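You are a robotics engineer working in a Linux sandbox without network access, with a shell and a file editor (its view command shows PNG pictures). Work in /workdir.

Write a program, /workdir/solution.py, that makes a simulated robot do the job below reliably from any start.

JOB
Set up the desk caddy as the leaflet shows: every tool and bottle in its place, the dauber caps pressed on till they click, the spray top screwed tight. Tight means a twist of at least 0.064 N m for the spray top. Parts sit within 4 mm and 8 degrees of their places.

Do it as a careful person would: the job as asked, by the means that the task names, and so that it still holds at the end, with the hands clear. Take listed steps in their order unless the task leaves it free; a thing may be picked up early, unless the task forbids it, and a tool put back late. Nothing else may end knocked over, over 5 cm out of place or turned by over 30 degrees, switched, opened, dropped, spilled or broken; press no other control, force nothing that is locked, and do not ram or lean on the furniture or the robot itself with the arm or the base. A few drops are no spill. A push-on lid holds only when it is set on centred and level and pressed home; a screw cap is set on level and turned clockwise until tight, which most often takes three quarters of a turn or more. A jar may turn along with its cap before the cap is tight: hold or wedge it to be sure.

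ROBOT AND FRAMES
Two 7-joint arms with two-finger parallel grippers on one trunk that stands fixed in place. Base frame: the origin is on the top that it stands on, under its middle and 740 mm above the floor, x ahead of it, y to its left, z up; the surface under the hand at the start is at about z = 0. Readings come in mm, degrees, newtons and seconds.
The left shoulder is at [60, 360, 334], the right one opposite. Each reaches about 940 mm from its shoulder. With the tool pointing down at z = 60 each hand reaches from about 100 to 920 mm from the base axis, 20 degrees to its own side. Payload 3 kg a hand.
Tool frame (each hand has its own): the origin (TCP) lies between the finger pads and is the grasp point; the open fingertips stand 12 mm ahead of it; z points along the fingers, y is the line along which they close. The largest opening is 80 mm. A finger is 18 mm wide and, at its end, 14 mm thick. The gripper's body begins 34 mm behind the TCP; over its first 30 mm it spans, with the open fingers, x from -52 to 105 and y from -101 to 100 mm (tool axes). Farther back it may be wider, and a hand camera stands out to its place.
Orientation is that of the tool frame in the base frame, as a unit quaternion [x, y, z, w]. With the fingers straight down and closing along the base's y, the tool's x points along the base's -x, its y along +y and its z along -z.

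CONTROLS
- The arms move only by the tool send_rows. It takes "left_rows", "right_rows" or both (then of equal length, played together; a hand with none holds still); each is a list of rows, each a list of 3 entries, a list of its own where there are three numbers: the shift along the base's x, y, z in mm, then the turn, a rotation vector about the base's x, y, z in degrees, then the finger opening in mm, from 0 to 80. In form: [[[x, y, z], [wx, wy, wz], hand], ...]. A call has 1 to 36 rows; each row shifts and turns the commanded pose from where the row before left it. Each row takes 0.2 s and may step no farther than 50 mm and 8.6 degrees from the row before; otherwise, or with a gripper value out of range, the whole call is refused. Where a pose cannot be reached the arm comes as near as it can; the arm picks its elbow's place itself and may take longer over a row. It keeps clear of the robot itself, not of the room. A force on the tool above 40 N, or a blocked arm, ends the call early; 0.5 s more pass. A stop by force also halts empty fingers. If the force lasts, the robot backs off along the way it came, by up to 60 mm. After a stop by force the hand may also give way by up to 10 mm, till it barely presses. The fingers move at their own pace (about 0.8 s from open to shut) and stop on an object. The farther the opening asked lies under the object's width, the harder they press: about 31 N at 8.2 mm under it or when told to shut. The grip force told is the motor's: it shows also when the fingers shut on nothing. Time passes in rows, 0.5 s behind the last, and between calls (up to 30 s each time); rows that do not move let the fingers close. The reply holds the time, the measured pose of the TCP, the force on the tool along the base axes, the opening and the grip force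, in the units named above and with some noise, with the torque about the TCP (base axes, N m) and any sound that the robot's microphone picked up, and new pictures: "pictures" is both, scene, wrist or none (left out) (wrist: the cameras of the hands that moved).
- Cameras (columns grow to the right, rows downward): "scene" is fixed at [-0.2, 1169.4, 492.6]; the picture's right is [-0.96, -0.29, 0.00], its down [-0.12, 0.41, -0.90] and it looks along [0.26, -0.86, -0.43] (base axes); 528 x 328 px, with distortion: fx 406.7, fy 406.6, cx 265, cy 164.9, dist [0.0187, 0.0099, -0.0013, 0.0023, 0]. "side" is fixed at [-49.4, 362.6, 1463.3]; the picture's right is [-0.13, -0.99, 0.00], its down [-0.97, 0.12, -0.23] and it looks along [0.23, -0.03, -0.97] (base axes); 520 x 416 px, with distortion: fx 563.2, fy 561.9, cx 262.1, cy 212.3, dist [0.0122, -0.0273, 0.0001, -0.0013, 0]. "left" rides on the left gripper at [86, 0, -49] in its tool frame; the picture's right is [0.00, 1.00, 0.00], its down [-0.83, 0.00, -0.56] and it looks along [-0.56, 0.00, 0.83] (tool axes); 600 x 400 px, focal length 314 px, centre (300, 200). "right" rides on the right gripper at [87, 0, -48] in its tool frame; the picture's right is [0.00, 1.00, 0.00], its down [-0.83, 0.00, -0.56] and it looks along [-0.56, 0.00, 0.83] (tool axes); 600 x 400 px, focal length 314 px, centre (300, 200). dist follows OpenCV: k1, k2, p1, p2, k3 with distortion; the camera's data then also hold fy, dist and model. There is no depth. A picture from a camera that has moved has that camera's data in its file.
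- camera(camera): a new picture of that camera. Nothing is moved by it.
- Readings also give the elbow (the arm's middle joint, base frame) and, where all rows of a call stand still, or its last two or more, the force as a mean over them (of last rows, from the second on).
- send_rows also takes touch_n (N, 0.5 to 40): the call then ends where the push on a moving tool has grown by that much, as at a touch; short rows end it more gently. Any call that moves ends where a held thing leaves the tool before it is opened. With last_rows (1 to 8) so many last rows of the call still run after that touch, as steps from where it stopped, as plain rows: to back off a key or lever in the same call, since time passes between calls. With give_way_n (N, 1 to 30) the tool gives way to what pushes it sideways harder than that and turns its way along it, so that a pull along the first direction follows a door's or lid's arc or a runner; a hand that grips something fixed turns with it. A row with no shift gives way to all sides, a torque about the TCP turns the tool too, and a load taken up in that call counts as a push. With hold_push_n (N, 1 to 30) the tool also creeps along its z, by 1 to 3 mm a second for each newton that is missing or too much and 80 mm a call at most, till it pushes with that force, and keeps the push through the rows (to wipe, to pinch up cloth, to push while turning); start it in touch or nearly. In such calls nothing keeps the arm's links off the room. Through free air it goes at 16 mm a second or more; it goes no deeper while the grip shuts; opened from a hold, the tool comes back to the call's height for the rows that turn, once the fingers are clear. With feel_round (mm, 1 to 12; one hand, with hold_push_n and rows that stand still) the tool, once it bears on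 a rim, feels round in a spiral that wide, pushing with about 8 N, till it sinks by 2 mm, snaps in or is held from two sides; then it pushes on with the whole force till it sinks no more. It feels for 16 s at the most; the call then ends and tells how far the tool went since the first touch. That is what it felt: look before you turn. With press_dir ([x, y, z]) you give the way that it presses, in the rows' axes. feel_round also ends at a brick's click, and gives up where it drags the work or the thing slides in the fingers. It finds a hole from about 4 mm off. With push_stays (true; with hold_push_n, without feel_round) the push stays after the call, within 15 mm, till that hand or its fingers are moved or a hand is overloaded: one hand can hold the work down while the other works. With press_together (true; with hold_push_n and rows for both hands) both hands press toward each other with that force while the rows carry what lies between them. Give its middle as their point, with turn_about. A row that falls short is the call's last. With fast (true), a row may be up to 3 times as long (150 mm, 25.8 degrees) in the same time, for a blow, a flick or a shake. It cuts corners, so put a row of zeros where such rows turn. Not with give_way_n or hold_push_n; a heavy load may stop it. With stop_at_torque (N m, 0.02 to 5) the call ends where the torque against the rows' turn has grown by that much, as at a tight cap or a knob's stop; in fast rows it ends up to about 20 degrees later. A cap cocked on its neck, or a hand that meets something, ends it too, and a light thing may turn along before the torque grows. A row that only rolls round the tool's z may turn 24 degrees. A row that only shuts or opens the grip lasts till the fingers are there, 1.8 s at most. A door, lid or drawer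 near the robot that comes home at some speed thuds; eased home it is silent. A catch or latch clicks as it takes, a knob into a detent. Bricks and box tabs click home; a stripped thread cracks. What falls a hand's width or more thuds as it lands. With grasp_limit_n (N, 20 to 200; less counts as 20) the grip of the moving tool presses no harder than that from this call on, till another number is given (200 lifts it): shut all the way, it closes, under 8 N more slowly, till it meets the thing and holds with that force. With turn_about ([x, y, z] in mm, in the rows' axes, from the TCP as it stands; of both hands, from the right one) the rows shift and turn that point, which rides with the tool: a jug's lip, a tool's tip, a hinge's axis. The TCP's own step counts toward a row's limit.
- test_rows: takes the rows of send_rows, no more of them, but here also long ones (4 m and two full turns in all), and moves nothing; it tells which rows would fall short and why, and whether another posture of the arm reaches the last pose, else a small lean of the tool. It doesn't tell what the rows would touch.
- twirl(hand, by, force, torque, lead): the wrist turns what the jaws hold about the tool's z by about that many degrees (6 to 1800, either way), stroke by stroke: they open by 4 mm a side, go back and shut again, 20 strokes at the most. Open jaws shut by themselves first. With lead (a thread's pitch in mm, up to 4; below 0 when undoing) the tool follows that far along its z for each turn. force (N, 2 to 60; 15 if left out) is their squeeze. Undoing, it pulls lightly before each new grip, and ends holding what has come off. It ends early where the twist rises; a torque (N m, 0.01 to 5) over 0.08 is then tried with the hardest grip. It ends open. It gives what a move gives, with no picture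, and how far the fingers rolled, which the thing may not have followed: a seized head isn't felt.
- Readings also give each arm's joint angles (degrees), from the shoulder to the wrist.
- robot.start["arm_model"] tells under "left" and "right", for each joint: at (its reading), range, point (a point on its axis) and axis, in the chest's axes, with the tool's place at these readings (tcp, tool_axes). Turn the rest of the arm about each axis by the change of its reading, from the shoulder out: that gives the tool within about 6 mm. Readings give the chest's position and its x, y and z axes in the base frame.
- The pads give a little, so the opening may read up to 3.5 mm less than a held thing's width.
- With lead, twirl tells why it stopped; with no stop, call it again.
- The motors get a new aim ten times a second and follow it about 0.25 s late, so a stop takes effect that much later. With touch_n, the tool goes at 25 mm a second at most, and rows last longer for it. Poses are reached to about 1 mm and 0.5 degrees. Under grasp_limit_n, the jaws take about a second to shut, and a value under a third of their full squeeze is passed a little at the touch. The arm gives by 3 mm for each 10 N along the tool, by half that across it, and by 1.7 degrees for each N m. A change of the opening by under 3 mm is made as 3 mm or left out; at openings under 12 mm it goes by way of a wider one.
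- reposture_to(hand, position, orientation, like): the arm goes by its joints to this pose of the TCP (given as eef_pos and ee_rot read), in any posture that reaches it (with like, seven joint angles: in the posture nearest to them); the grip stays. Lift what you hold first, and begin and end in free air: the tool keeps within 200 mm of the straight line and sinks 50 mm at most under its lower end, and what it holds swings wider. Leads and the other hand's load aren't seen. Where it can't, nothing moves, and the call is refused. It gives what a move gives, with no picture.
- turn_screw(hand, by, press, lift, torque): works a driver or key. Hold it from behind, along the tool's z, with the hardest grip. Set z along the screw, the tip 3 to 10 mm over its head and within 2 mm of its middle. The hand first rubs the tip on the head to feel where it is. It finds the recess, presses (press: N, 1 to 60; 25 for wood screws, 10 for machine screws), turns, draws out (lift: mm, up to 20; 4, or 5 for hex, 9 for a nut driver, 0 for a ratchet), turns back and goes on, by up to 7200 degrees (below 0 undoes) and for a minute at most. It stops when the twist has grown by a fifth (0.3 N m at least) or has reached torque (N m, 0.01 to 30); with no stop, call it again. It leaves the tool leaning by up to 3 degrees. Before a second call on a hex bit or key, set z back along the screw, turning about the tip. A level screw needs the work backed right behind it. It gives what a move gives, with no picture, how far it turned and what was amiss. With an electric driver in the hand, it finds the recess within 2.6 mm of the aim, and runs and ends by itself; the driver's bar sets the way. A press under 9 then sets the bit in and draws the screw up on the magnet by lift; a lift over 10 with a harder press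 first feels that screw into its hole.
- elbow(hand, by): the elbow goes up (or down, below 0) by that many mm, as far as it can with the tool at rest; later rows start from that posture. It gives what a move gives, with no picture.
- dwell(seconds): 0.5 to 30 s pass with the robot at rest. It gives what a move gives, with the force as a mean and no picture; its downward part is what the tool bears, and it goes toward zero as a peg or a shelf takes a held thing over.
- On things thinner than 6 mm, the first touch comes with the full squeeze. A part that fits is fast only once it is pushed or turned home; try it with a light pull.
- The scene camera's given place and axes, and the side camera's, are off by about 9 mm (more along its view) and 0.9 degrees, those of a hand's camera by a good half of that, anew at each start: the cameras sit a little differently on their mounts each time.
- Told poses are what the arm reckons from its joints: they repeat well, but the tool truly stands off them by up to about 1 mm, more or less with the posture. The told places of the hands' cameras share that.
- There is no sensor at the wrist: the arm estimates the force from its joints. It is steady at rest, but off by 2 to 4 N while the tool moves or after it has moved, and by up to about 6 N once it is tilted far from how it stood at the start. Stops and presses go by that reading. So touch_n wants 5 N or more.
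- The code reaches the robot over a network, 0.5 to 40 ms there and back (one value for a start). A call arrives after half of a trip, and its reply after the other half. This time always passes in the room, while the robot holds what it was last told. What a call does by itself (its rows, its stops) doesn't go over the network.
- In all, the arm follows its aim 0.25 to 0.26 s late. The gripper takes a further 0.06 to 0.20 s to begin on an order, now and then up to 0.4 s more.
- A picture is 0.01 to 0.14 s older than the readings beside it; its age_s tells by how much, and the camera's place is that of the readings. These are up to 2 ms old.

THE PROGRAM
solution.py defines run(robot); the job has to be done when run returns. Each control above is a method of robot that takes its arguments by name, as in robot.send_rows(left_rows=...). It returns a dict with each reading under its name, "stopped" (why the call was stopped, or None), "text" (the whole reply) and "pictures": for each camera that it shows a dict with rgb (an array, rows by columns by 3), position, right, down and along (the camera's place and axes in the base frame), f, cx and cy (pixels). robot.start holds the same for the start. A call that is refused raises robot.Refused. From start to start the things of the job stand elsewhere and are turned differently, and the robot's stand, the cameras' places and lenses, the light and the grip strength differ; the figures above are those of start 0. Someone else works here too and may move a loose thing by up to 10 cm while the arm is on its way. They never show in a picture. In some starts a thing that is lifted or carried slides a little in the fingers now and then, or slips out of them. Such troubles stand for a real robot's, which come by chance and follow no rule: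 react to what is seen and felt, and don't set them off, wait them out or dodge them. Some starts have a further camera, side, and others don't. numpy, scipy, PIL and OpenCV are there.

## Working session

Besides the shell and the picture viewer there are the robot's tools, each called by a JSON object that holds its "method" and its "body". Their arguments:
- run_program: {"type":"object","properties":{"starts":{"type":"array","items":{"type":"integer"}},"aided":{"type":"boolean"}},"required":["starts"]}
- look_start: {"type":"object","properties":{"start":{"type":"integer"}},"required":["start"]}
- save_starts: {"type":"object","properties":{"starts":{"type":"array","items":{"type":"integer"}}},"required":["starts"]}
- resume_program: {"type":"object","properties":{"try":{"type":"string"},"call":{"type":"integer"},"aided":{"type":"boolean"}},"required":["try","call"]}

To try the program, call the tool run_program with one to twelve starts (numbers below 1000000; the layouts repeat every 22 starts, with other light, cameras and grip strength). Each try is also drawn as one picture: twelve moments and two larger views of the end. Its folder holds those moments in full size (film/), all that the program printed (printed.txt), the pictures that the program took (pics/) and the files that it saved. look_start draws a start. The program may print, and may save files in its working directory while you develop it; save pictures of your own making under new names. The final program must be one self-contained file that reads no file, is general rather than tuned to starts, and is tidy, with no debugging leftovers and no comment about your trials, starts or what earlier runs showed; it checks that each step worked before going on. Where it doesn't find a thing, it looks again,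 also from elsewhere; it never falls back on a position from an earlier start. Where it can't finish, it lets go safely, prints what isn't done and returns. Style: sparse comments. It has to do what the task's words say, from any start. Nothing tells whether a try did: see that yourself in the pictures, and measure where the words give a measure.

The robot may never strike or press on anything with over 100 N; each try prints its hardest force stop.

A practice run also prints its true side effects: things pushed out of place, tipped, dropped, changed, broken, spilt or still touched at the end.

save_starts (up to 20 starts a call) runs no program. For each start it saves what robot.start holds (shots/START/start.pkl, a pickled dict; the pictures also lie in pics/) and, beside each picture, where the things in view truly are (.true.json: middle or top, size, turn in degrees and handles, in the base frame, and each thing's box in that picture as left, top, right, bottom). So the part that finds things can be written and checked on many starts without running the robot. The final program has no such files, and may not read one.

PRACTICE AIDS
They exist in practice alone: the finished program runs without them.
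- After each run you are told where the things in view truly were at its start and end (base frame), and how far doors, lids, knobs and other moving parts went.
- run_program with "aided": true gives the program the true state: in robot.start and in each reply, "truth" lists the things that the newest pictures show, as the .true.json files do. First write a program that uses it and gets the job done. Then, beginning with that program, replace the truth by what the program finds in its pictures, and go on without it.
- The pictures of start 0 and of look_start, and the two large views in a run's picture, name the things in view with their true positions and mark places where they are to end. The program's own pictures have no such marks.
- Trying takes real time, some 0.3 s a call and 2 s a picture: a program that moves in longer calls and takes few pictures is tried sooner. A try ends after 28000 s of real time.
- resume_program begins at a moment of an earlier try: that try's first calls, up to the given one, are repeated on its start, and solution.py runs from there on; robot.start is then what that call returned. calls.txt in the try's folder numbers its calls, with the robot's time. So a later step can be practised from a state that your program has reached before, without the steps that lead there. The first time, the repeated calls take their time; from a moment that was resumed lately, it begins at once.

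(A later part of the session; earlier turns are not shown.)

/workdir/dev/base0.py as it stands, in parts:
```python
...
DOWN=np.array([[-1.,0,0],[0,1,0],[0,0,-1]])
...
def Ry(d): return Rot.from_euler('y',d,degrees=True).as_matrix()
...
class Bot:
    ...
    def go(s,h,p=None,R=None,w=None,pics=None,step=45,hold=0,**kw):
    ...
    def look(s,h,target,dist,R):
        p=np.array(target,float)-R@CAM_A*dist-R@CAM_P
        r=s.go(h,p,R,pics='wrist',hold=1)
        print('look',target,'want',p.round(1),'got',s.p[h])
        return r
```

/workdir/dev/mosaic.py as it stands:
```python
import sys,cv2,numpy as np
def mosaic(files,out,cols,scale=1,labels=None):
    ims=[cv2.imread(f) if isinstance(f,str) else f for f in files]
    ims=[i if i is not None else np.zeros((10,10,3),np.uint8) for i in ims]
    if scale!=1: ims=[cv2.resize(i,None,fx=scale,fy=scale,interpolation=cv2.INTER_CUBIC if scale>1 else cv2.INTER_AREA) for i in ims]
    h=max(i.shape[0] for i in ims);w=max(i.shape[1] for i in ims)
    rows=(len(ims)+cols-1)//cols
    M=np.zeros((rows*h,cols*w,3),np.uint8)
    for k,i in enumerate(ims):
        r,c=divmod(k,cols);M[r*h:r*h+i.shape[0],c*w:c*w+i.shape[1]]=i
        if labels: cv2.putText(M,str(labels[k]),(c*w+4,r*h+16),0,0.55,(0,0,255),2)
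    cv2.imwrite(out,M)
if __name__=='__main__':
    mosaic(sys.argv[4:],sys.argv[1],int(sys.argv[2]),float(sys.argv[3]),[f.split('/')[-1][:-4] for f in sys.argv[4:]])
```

View /workdir/runs/004_start0/film.png

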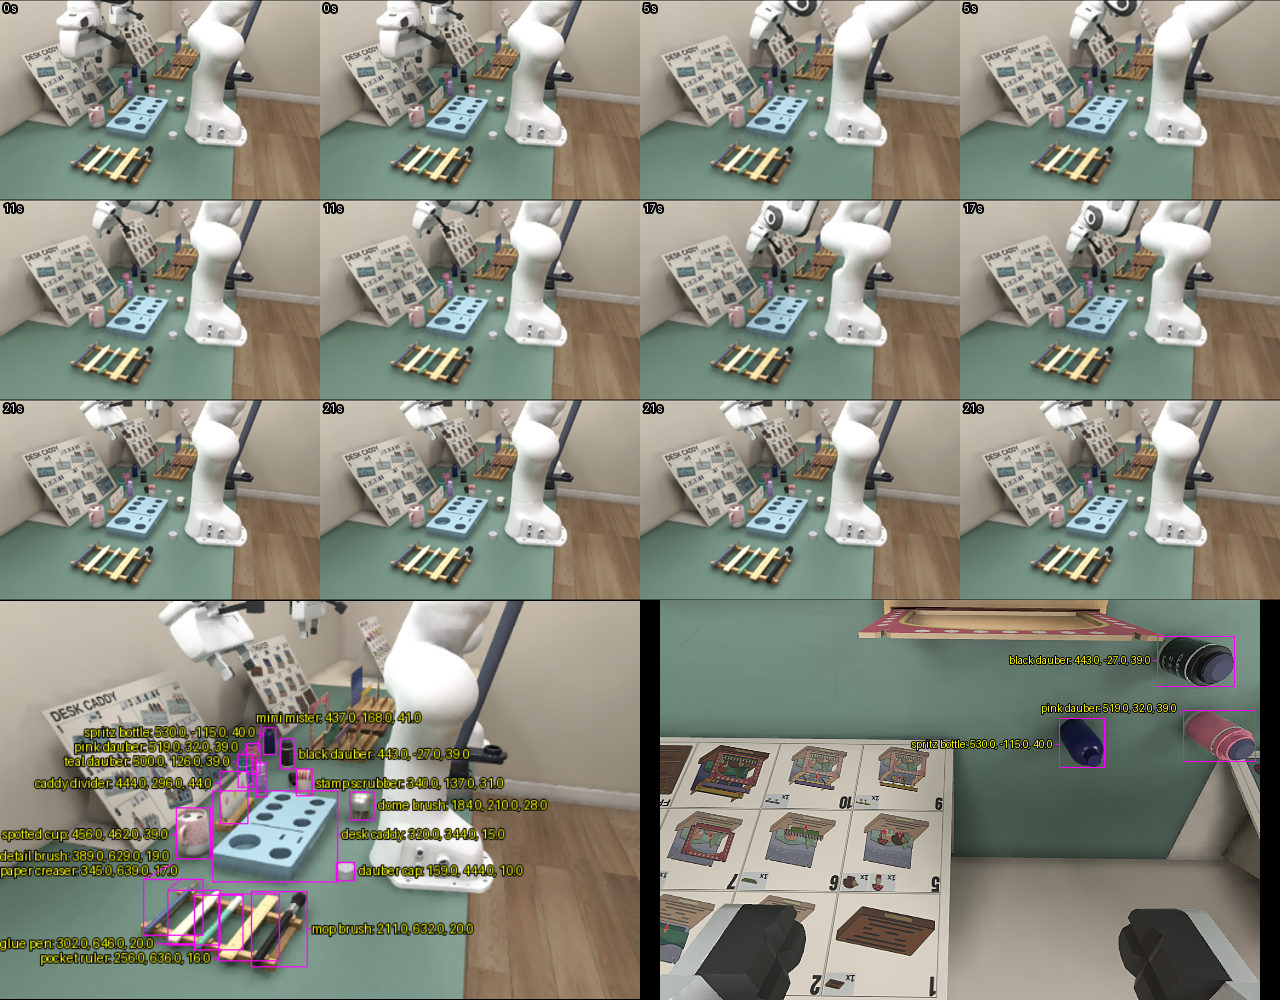

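```bash
cd /workdir; python3 -c "
import sys,cv2; sys.path.insert(0,'dev')
from mosaic import mosaic
r=lambda n:cv2.rotate(cv2.imread(f'runs/004_start0/pics/{n:03d}_left.png'),cv2.ROTATE_180)
mosaic([r(3)],'view/l0.png',1,2.5)
mosaic([r(n) for n in (5,6,7,8)],'view/l1.png',2,1.7)
mosaic([r(n) for n in (10,11,12,13)],'view/l2.png',2,1.7)
"
```

```text
(no output)
```

View /workdir/view/l0.png

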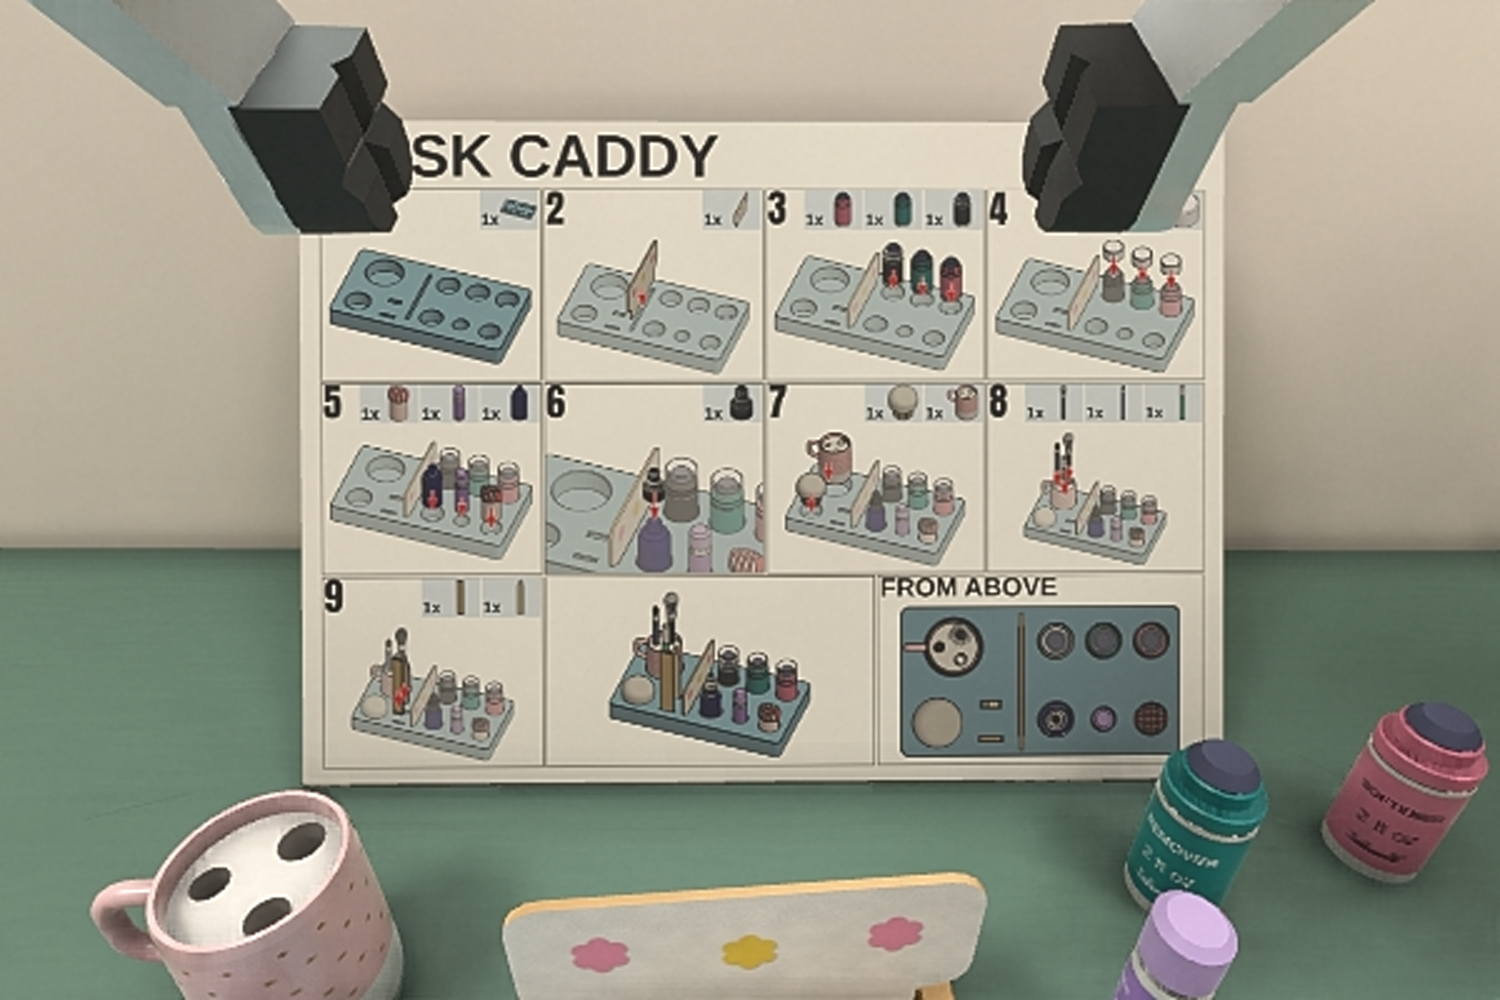

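View /workdir/view/l1.png

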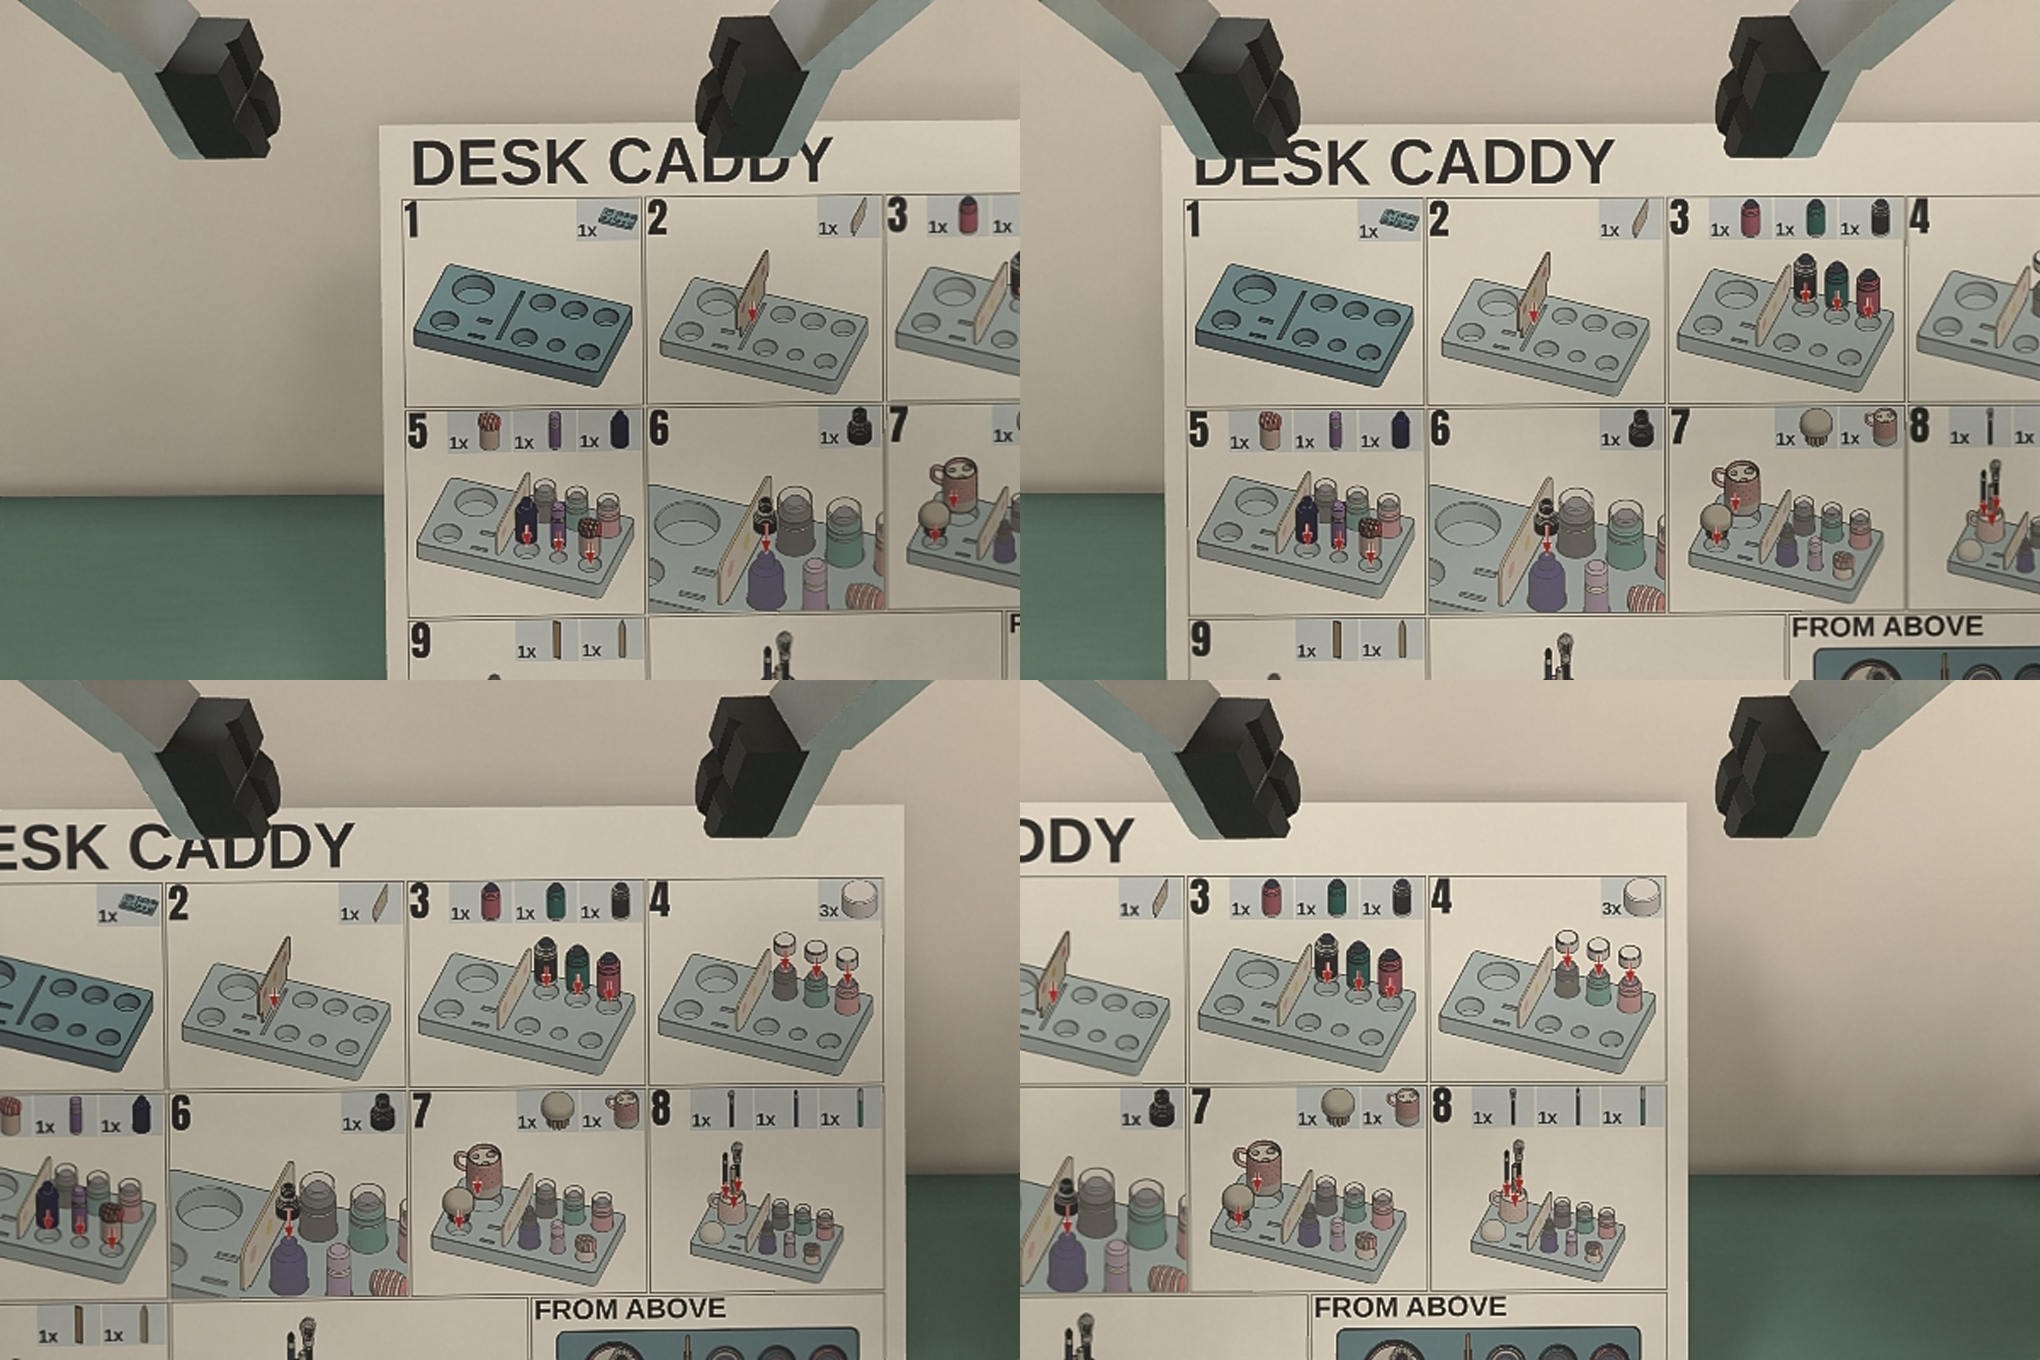

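View /workdir/view/l2.png

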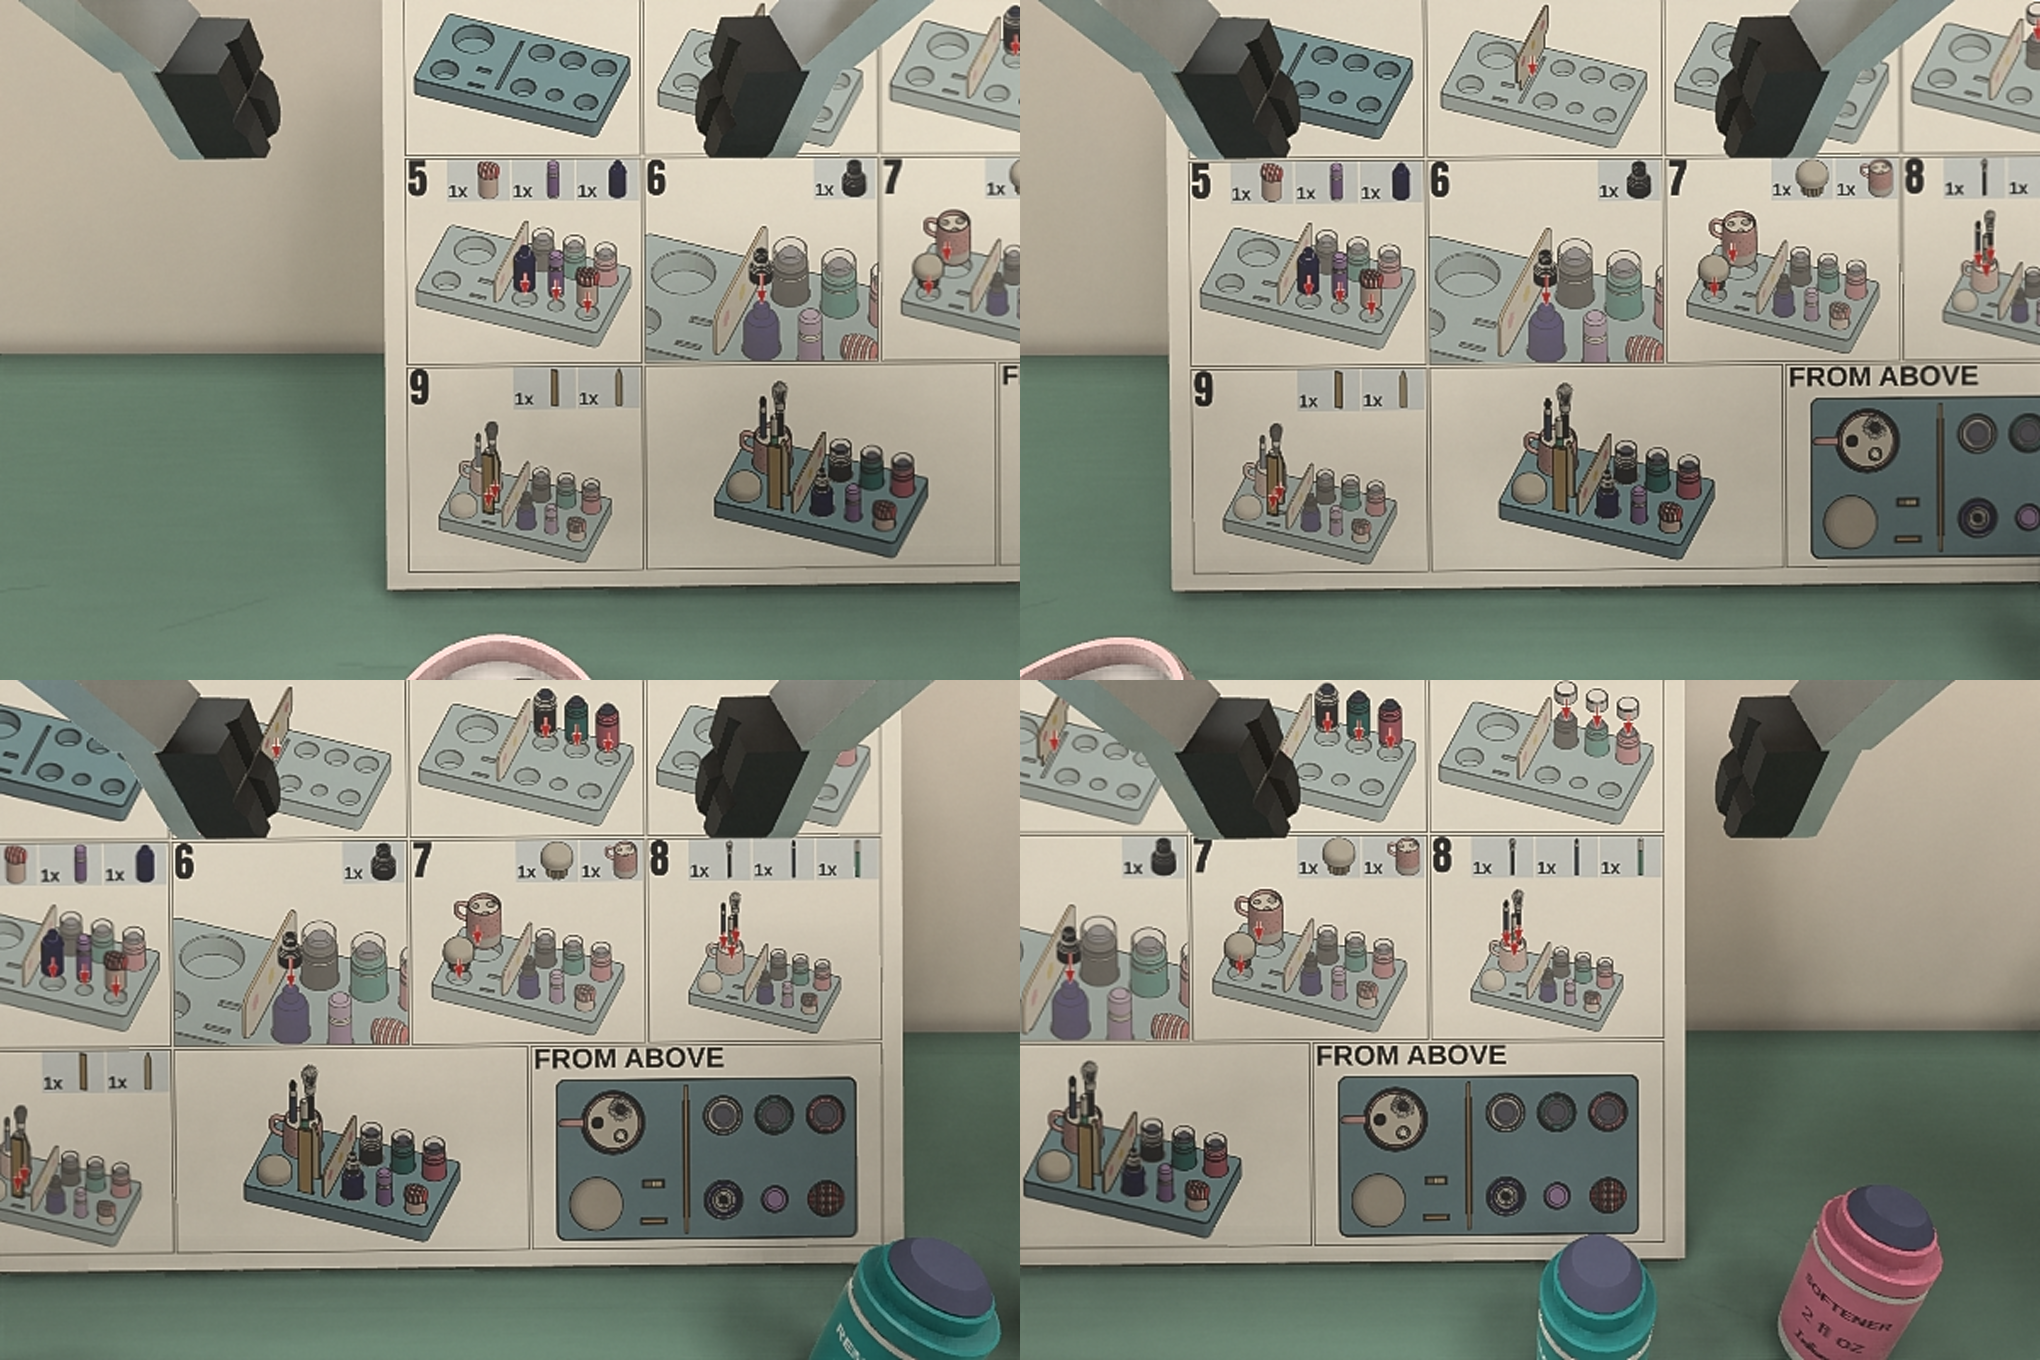

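```bash
cd /workdir; cat > dev/geo.py <<'E'
import json,cv2,numpy as np
class Pic:
    def __init__(s,path):
        path=path.replace('.png','')
        s.bgr=cv2.imread(path+'.png'); j=json.load(open(path+'.json')); s.j=j
        s.C=np.array(j['position']); s.R=np.array([j['right'],j['down'],j['along']]); s.f=j['f']; s.c=np.array([j['cx'],j['cy']])
    def ray(s,u,v):
        d=s.R.T@np.array([(u-s.c[0])/s.f,(v-s.c[1])/s.f,1]); return d/np.linalg.norm(d)
    def proj(s,P):
        q=(np.asarray(P,float)-s.C)@s.R.T
        return q[...,:2]/q[...,2:]*s.f+s.c
    def onz(s,u,v,z):
        d=s.ray(u,v); return s.C+d*(z-s.C[2])/d[2]
    def rect(s,o,ex,ey,w,h,res):
        X,Y=np.meshgrid((np.arange(int(w*res))+.5)/res-w/2,(np.arange(int(h*res))+.5)/res-h/2)
        P=np.asarray(o)+X[...,None]*np.asarray(ex)+Y[...,None]*np.asarray(ey)
        uv=s.proj(P).astype(np.float32)-0.5
        return cv2.remap(s.bgr,uv[...,0],uv[...,1],cv2.INTER_CUBIC)
def tri(obs):
    A=np.zeros((3,3));b=np.zeros(3)
    for p,u,v in obs:
        d=p.ray(u,v);M=np.eye(3)-np.outer(d,d);A+=M;b+=M@p.C
    return np.linalg.solve(A,b)
E
python3 -c "
import sys; sys.path.insert(0,'dev')
from geo import *
P=lambda n:Pic(f'runs/004_start0/pics/{n:03d}_left')
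f=lambda x,y:(600-(x%1020)/1.7,400-(y%680)/1.7)
print(tri([(P(5),*f(380,126)),(P(6),*f(1162,124))]))
print(tri([(P(7),*f(904,805)),(P(8),*f(1686,802))]))
print(tri([(P(10),*f(387,589)),(P(11),*f(1172,590))]))
print(tri([(P(12),*f(903,1259)),(P(13),*f(1685,1257))]))
print(tri([(P(12),*f(686,1160)),(P(13),*f(1469,1156))]))
"
```

```text
[699.336203   503.44995545 264.86218507]
[702.45649456  84.60640719 265.51204668]
[549.08391735 501.61739457   4.87278447]
[553.04116631  81.98411546   6.86441624]
[574.56832156 174.87722999  43.96002318]
```

```bash
cd /workdir; cat dev/base0.py > solution.py; cat >> solution.py <<'E'
def run(robot):
    b=Bot(robot)
    b.go('right',[450,-250,330])
    R=Ry(-18)@DOWN
    b.go('left',[420,330,330],R)
    for y in (150,190,290,330,445):
        b.look('left',[580,y,55],135,R)
    R=Ry(-25)@DOWN
    for y in (140,240):
        b.look('left',[620,y,125],120,R)
    b.look('left',[620,345,125],120,R)
    b.look('left',[665,345,203],120,R)
    b.look('left',[665,240,203],120,R)
    b.go('left',[420,330,330],DOWN)
    V=Ry(34.26)@DOWN
    b.look('left',[330,344,30],260,V)
    b.look('left',[320,420,30],170,V)
    b.look('left',[320,270,30],170,V)
    b.look('left',[456,462,78],135,V)
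    b.look('left',[444,296,84],140,V)
    b.look('left',[310,636,15],230,V)
    b.look('left',[250,636,15],140,V)
    b.look('left',[360,636,15],140,V)
    b.go('left',[400,600,330],DOWN)
    b.look('right',[420,60,30],300,V)
    b.look('right',[200,60,30],300,V)
    b.look('right',[370,85,10],170,V)
E
```

```text
(no output)
```

{"method": "run_program", "body": {"starts": [0]}}

```text
start 0: the program ran to its end; ended at 44 s after 25 calls; force stops 0; side effects: none; picture: runs/005_start0/film.png
truly, at the start (base frame, mm): desk caddy middle [320.0, 344.0, 15.0], turned -91.0 degrees; spotted cup middle [456.0, 462.0, 39.0], turned -85.0 degrees; dome brush middle [184.0, 210.0, 28.0], turned -17.0 degrees; caddy divider middle [444.0, 296.0, 44.0], turned -86.0 degrees; pocket ruler middle [256.0, 636.0, 16.0], turned 176.0 degrees; paper creaser middle [345.0, 639.0, 17.0], turned 176.0 degrees; black dauber middle [443.0, -27.0, 39.0], turned 28.0 degrees; teal dauber middle [500.0, 126.0, 39.0], turned -143.0 degrees; pink dauber middle [519.0, 32.0, 39.0], turned -134.0 degrees; spritz bottle middle [530.0, -115.0, 40.0], turned -2.0 degrees; mini mister middle [437.0, 168.0, 41.0], turned -65.0 degrees; stamp scrubber middle [340.0, 137.0, 31.0], turned 5.0 degrees; mop brush middle [211.0, 632.0, 20.0], turned 176.0 degrees; glue pen middle [302.0, 646.0, 20.0], turned 176.0 degrees; detail brush middle [389.0, 629.0, 19.0], turned 176.0 degrees; dauber cap middle [159.0, 444.0, 10.0], turned 11.0 degrees
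truly, at the end (base frame, mm): desk caddy middle [320.0, 344.0, 15.0], turned -91.0 degrees; spotted cup middle [456.0, 462.0, 39.0], turned -85.0 degrees; dome brush middle [184.0, 210.0, 28.0], turned -17.0 degrees; caddy divider middle [444.0, 296.0, 44.0], turned -86.0 degrees; pocket ruler middle [256.0, 636.0, 16.0], turned 176.0 degrees; paper creaser middle [345.0, 639.0, 17.0], turned 176.0 degrees; black dauber middle [443.0, -27.0, 39.0], turned 28.0 degrees; teal dauber middle [500.0, 126.0, 39.0], turned -143.0 degrees; pink dauber middle [519.0, 32.0, 39.0], turned -134.0 degrees; spritz bottle middle [530.0, -115.0, 40.0], turned -2.0 degrees; mini mister middle [437.0, 168.0, 41.0], turned -65.0 degrees; stamp scrubber middle [340.0, 137.0, 31.0], turned 5.0 degrees; mop brush middle [211.0, 632.0, 20.0], turned 176.0 degrees; glue pen middle [302.0, 646.0, 20.0], turned 176.0 degrees; detail brush middle [389.0, 629.0, 19.0], turned 176.0 degrees; dauber cap middle [159.0, 444.0, 10.0], turned 11.0 degrees
look [580, 150, 55] want [570.2 150.  117.6] got [570.9 150.3 117.5]
look [580, 190, 55] want [570.2 190.  117.6] got [569.9 189.7 118.1]
look [580, 290, 55] want [570.2 290.  117.6] got [569.8 289.9 117.3]
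look [580, 330, 55] want [570.2 330.  117.6] got [570.4 330.5 117.5]
look [580, 445, 55] want [570.2 445.  117.6] got [570.2 445.5 117.8]
look [620, 140, 125] want [615.5 140.  178.3] got [615.4 139.1 177.7]
look [620, 240, 125] want [615.5 240.  178.3] got [615.1 240.3 179. ]
look [620, 345, 125] want [615.5 345.  178.3] got [616.  345.1 177.9]
look [665, 345, 203] want [660.5 345.  256.3] got [660.2 344.7 256.6]
look [665, 240, 203] want [660.5 240.  256.3] got [660.8 239.7 256.6]
look [330, 344, 30] want [373.5 344.  201.1] got [373.9 343.5 202.3]
look [320, 420, 30] want [363.5 420.  111.1] got [362.6 420.  110.2]
look [320, 270, 30] want [363.5 270.  111.1] got [364.3 270.3 111.3]
look [456, 462, 78] want [499.5 462.  124.1] got [499.1 462.3 124. ]
look [444, 296, 84] want [487.5 296.  135.1] got [487.7 294.5 135.4]
look [310, 636, 15] want [353.5 636.  156.1] got [353.3 636.6 155.9]
look [250, 636, 15] want [293.5 636.   66.1] got [293.5 635.6  66. ]
look [360, 636, 15] want [403.5 636.   66.1] got [403.8 636.8  66.7]
look [420, 60, 30] want [463.5  60.  241.1] got [463.1  60.3 240.2]
look [200, 60, 30] want [243.5  60.  241.1] got [243.8  59.7 241.7]
look [370, 85, 10] want [413.5  85.   91.1] got [413.4  85.   90.8]
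```

```bash
cd /workdir; ls runs/005_start0/pics/*.png | tr '\n' ' '; python3 -c "
import sys,cv2,glob; sys.path.insert(0,'dev')
from mosaic import mosaic
from geo import *
F=sorted(glob.glob('runs/005_start0/pics/*.png'))[4:]
ey=-np.array([.5,0,.866]);ex=np.array([0,-1.,0])
def L(k,y,z,w,h,res):
    return Pic(F[k]).rect([551+(z-5)*.5774,y,z],ex,ey,w,h,res)
mosaic([L(0,160,52,150,90,6.5),L(2,315,55,150,90,6.5),L(4,445,55,150,90,6.5),L(5,140,128,150,95,6.5)],'view/l0.png',2)
"
```

```text
runs/005_start0/pics/000_left.png runs/005_start0/pics/000_right.png runs/005_start0/pics/000_scene.png runs/005_start0/pics/000_side.png runs/005_start0/pics/003_left.png runs/005_start0/pics/005_left.png runs/005_start0/pics/006_left.png runs/005_start0/pics/007_left.png runs/005_start0/pics/008_left.png runs/005_start0/pics/009_left.png runs/005_start0/pics/011_left.png runs/005_start0/pics/012_left.png runs/005_start0/pics/013_left.png runs/005_start0/pics/014_left.png runs/005_start0/pics/017_left.png runs/005_start0/pics/018_left.png runs/005_start0/pics/019_left.png runs/005_start0/pics/021_left.png runs/005_start0/pics/022_left.png runs/005_start0/pics/023_left.png runs/005_start0/pics/025_left.png runs/005_start0/pics/026_left.png runs/005_start0/pics/029_right.png runs/005_start0/pics/030_right.png runs/005_start0/pics/031_right.png 
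```

View /workdir/view/l0.png

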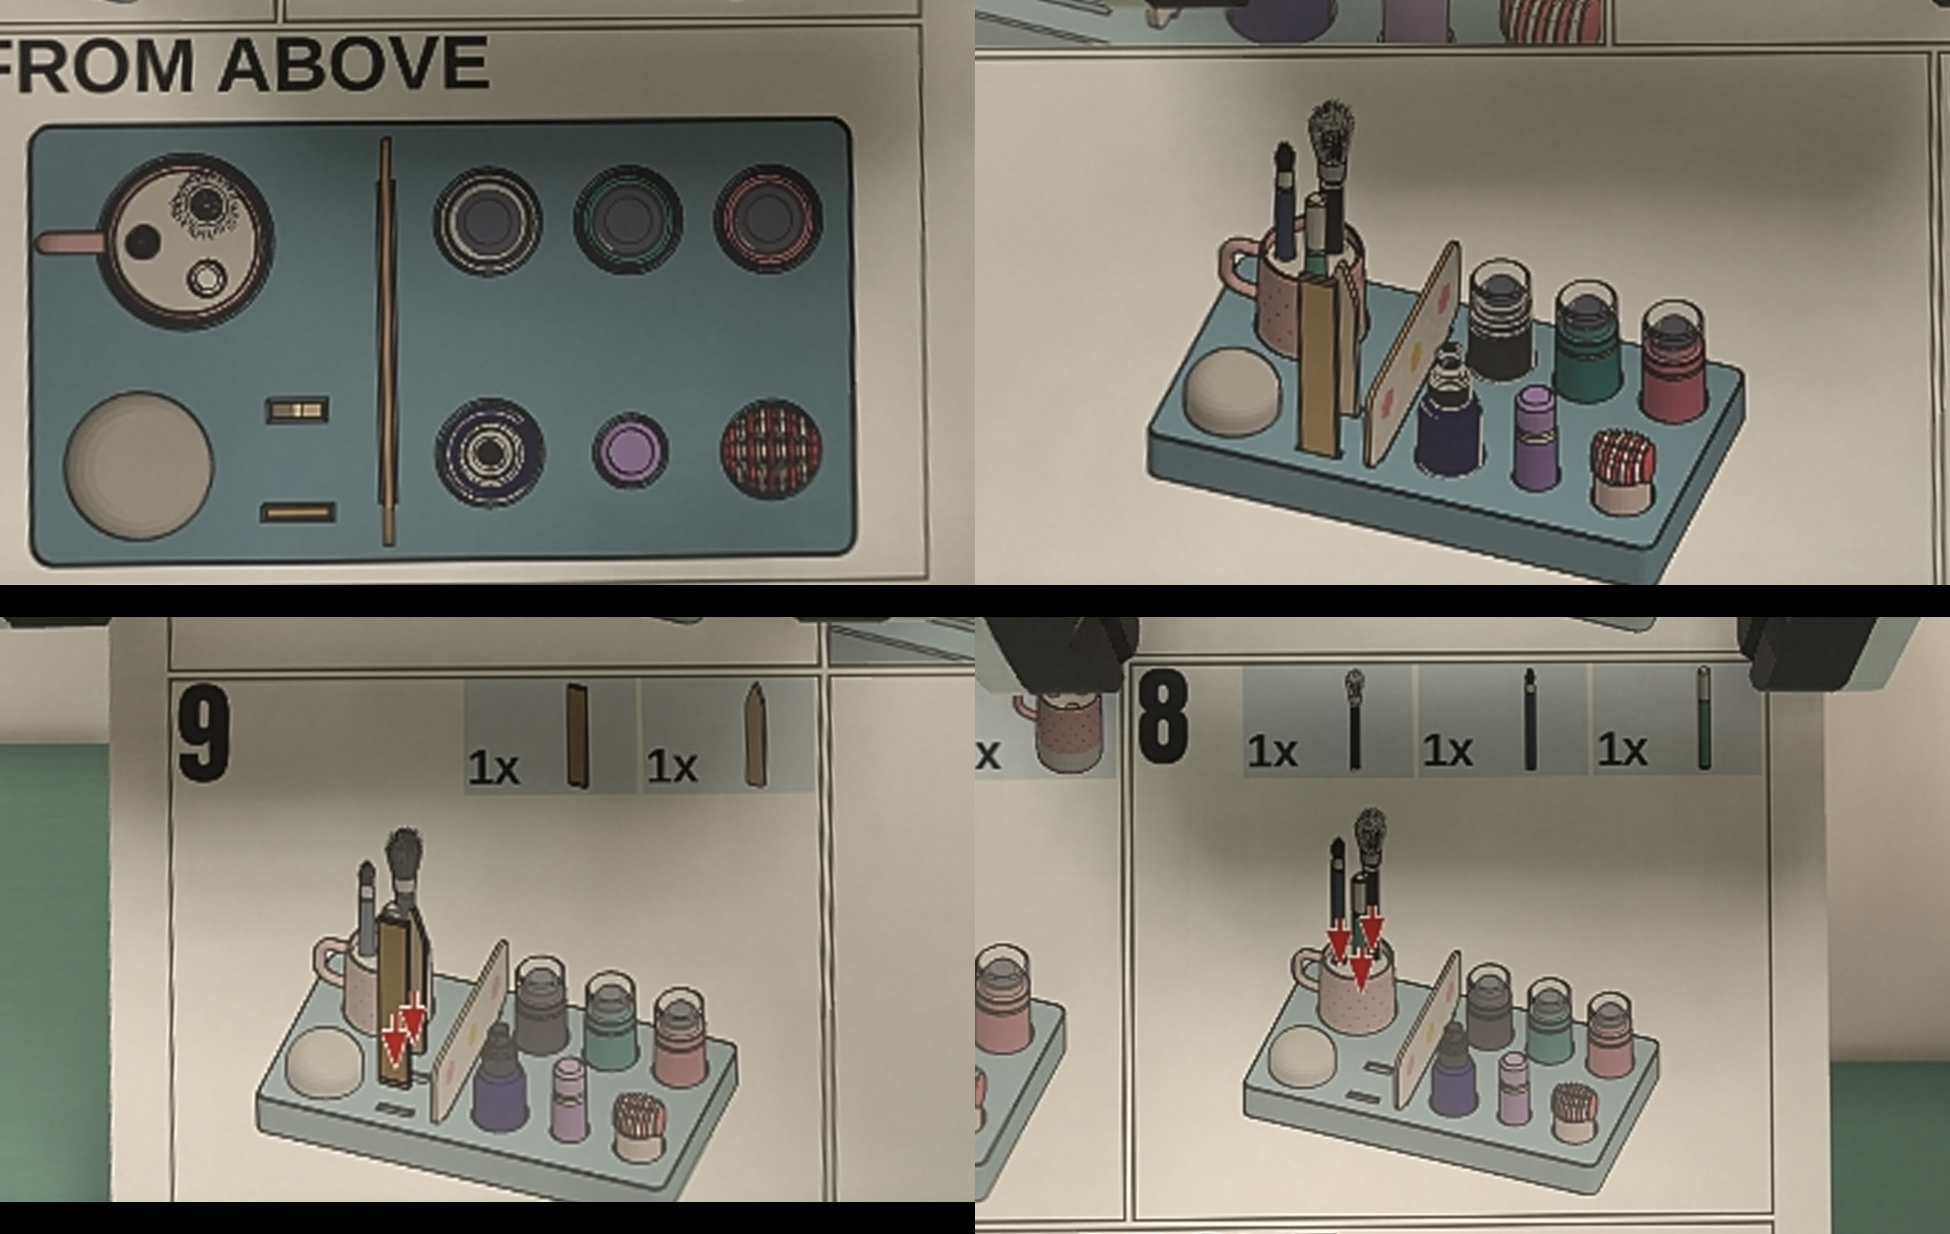

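```bash
cd /workdir; python3 -c "
import sys,cv2,glob; sys.path.insert(0,'dev')
from mosaic import mosaic
r=lambda n:cv2.rotate(cv2.imread(f'runs/005_start0/pics/{n}.png'),cv2.ROTATE_180)
mosaic([r(n) for n in ('017_left','018_left','021_left','022_left')],'view/l1.png',2,1.6)
mosaic([r(n) for n in ('023_left','025_left','026_left','029_right','030_right','031_right')],'view/l2.png',2,1.4)
"
```

```text
(no output)
```

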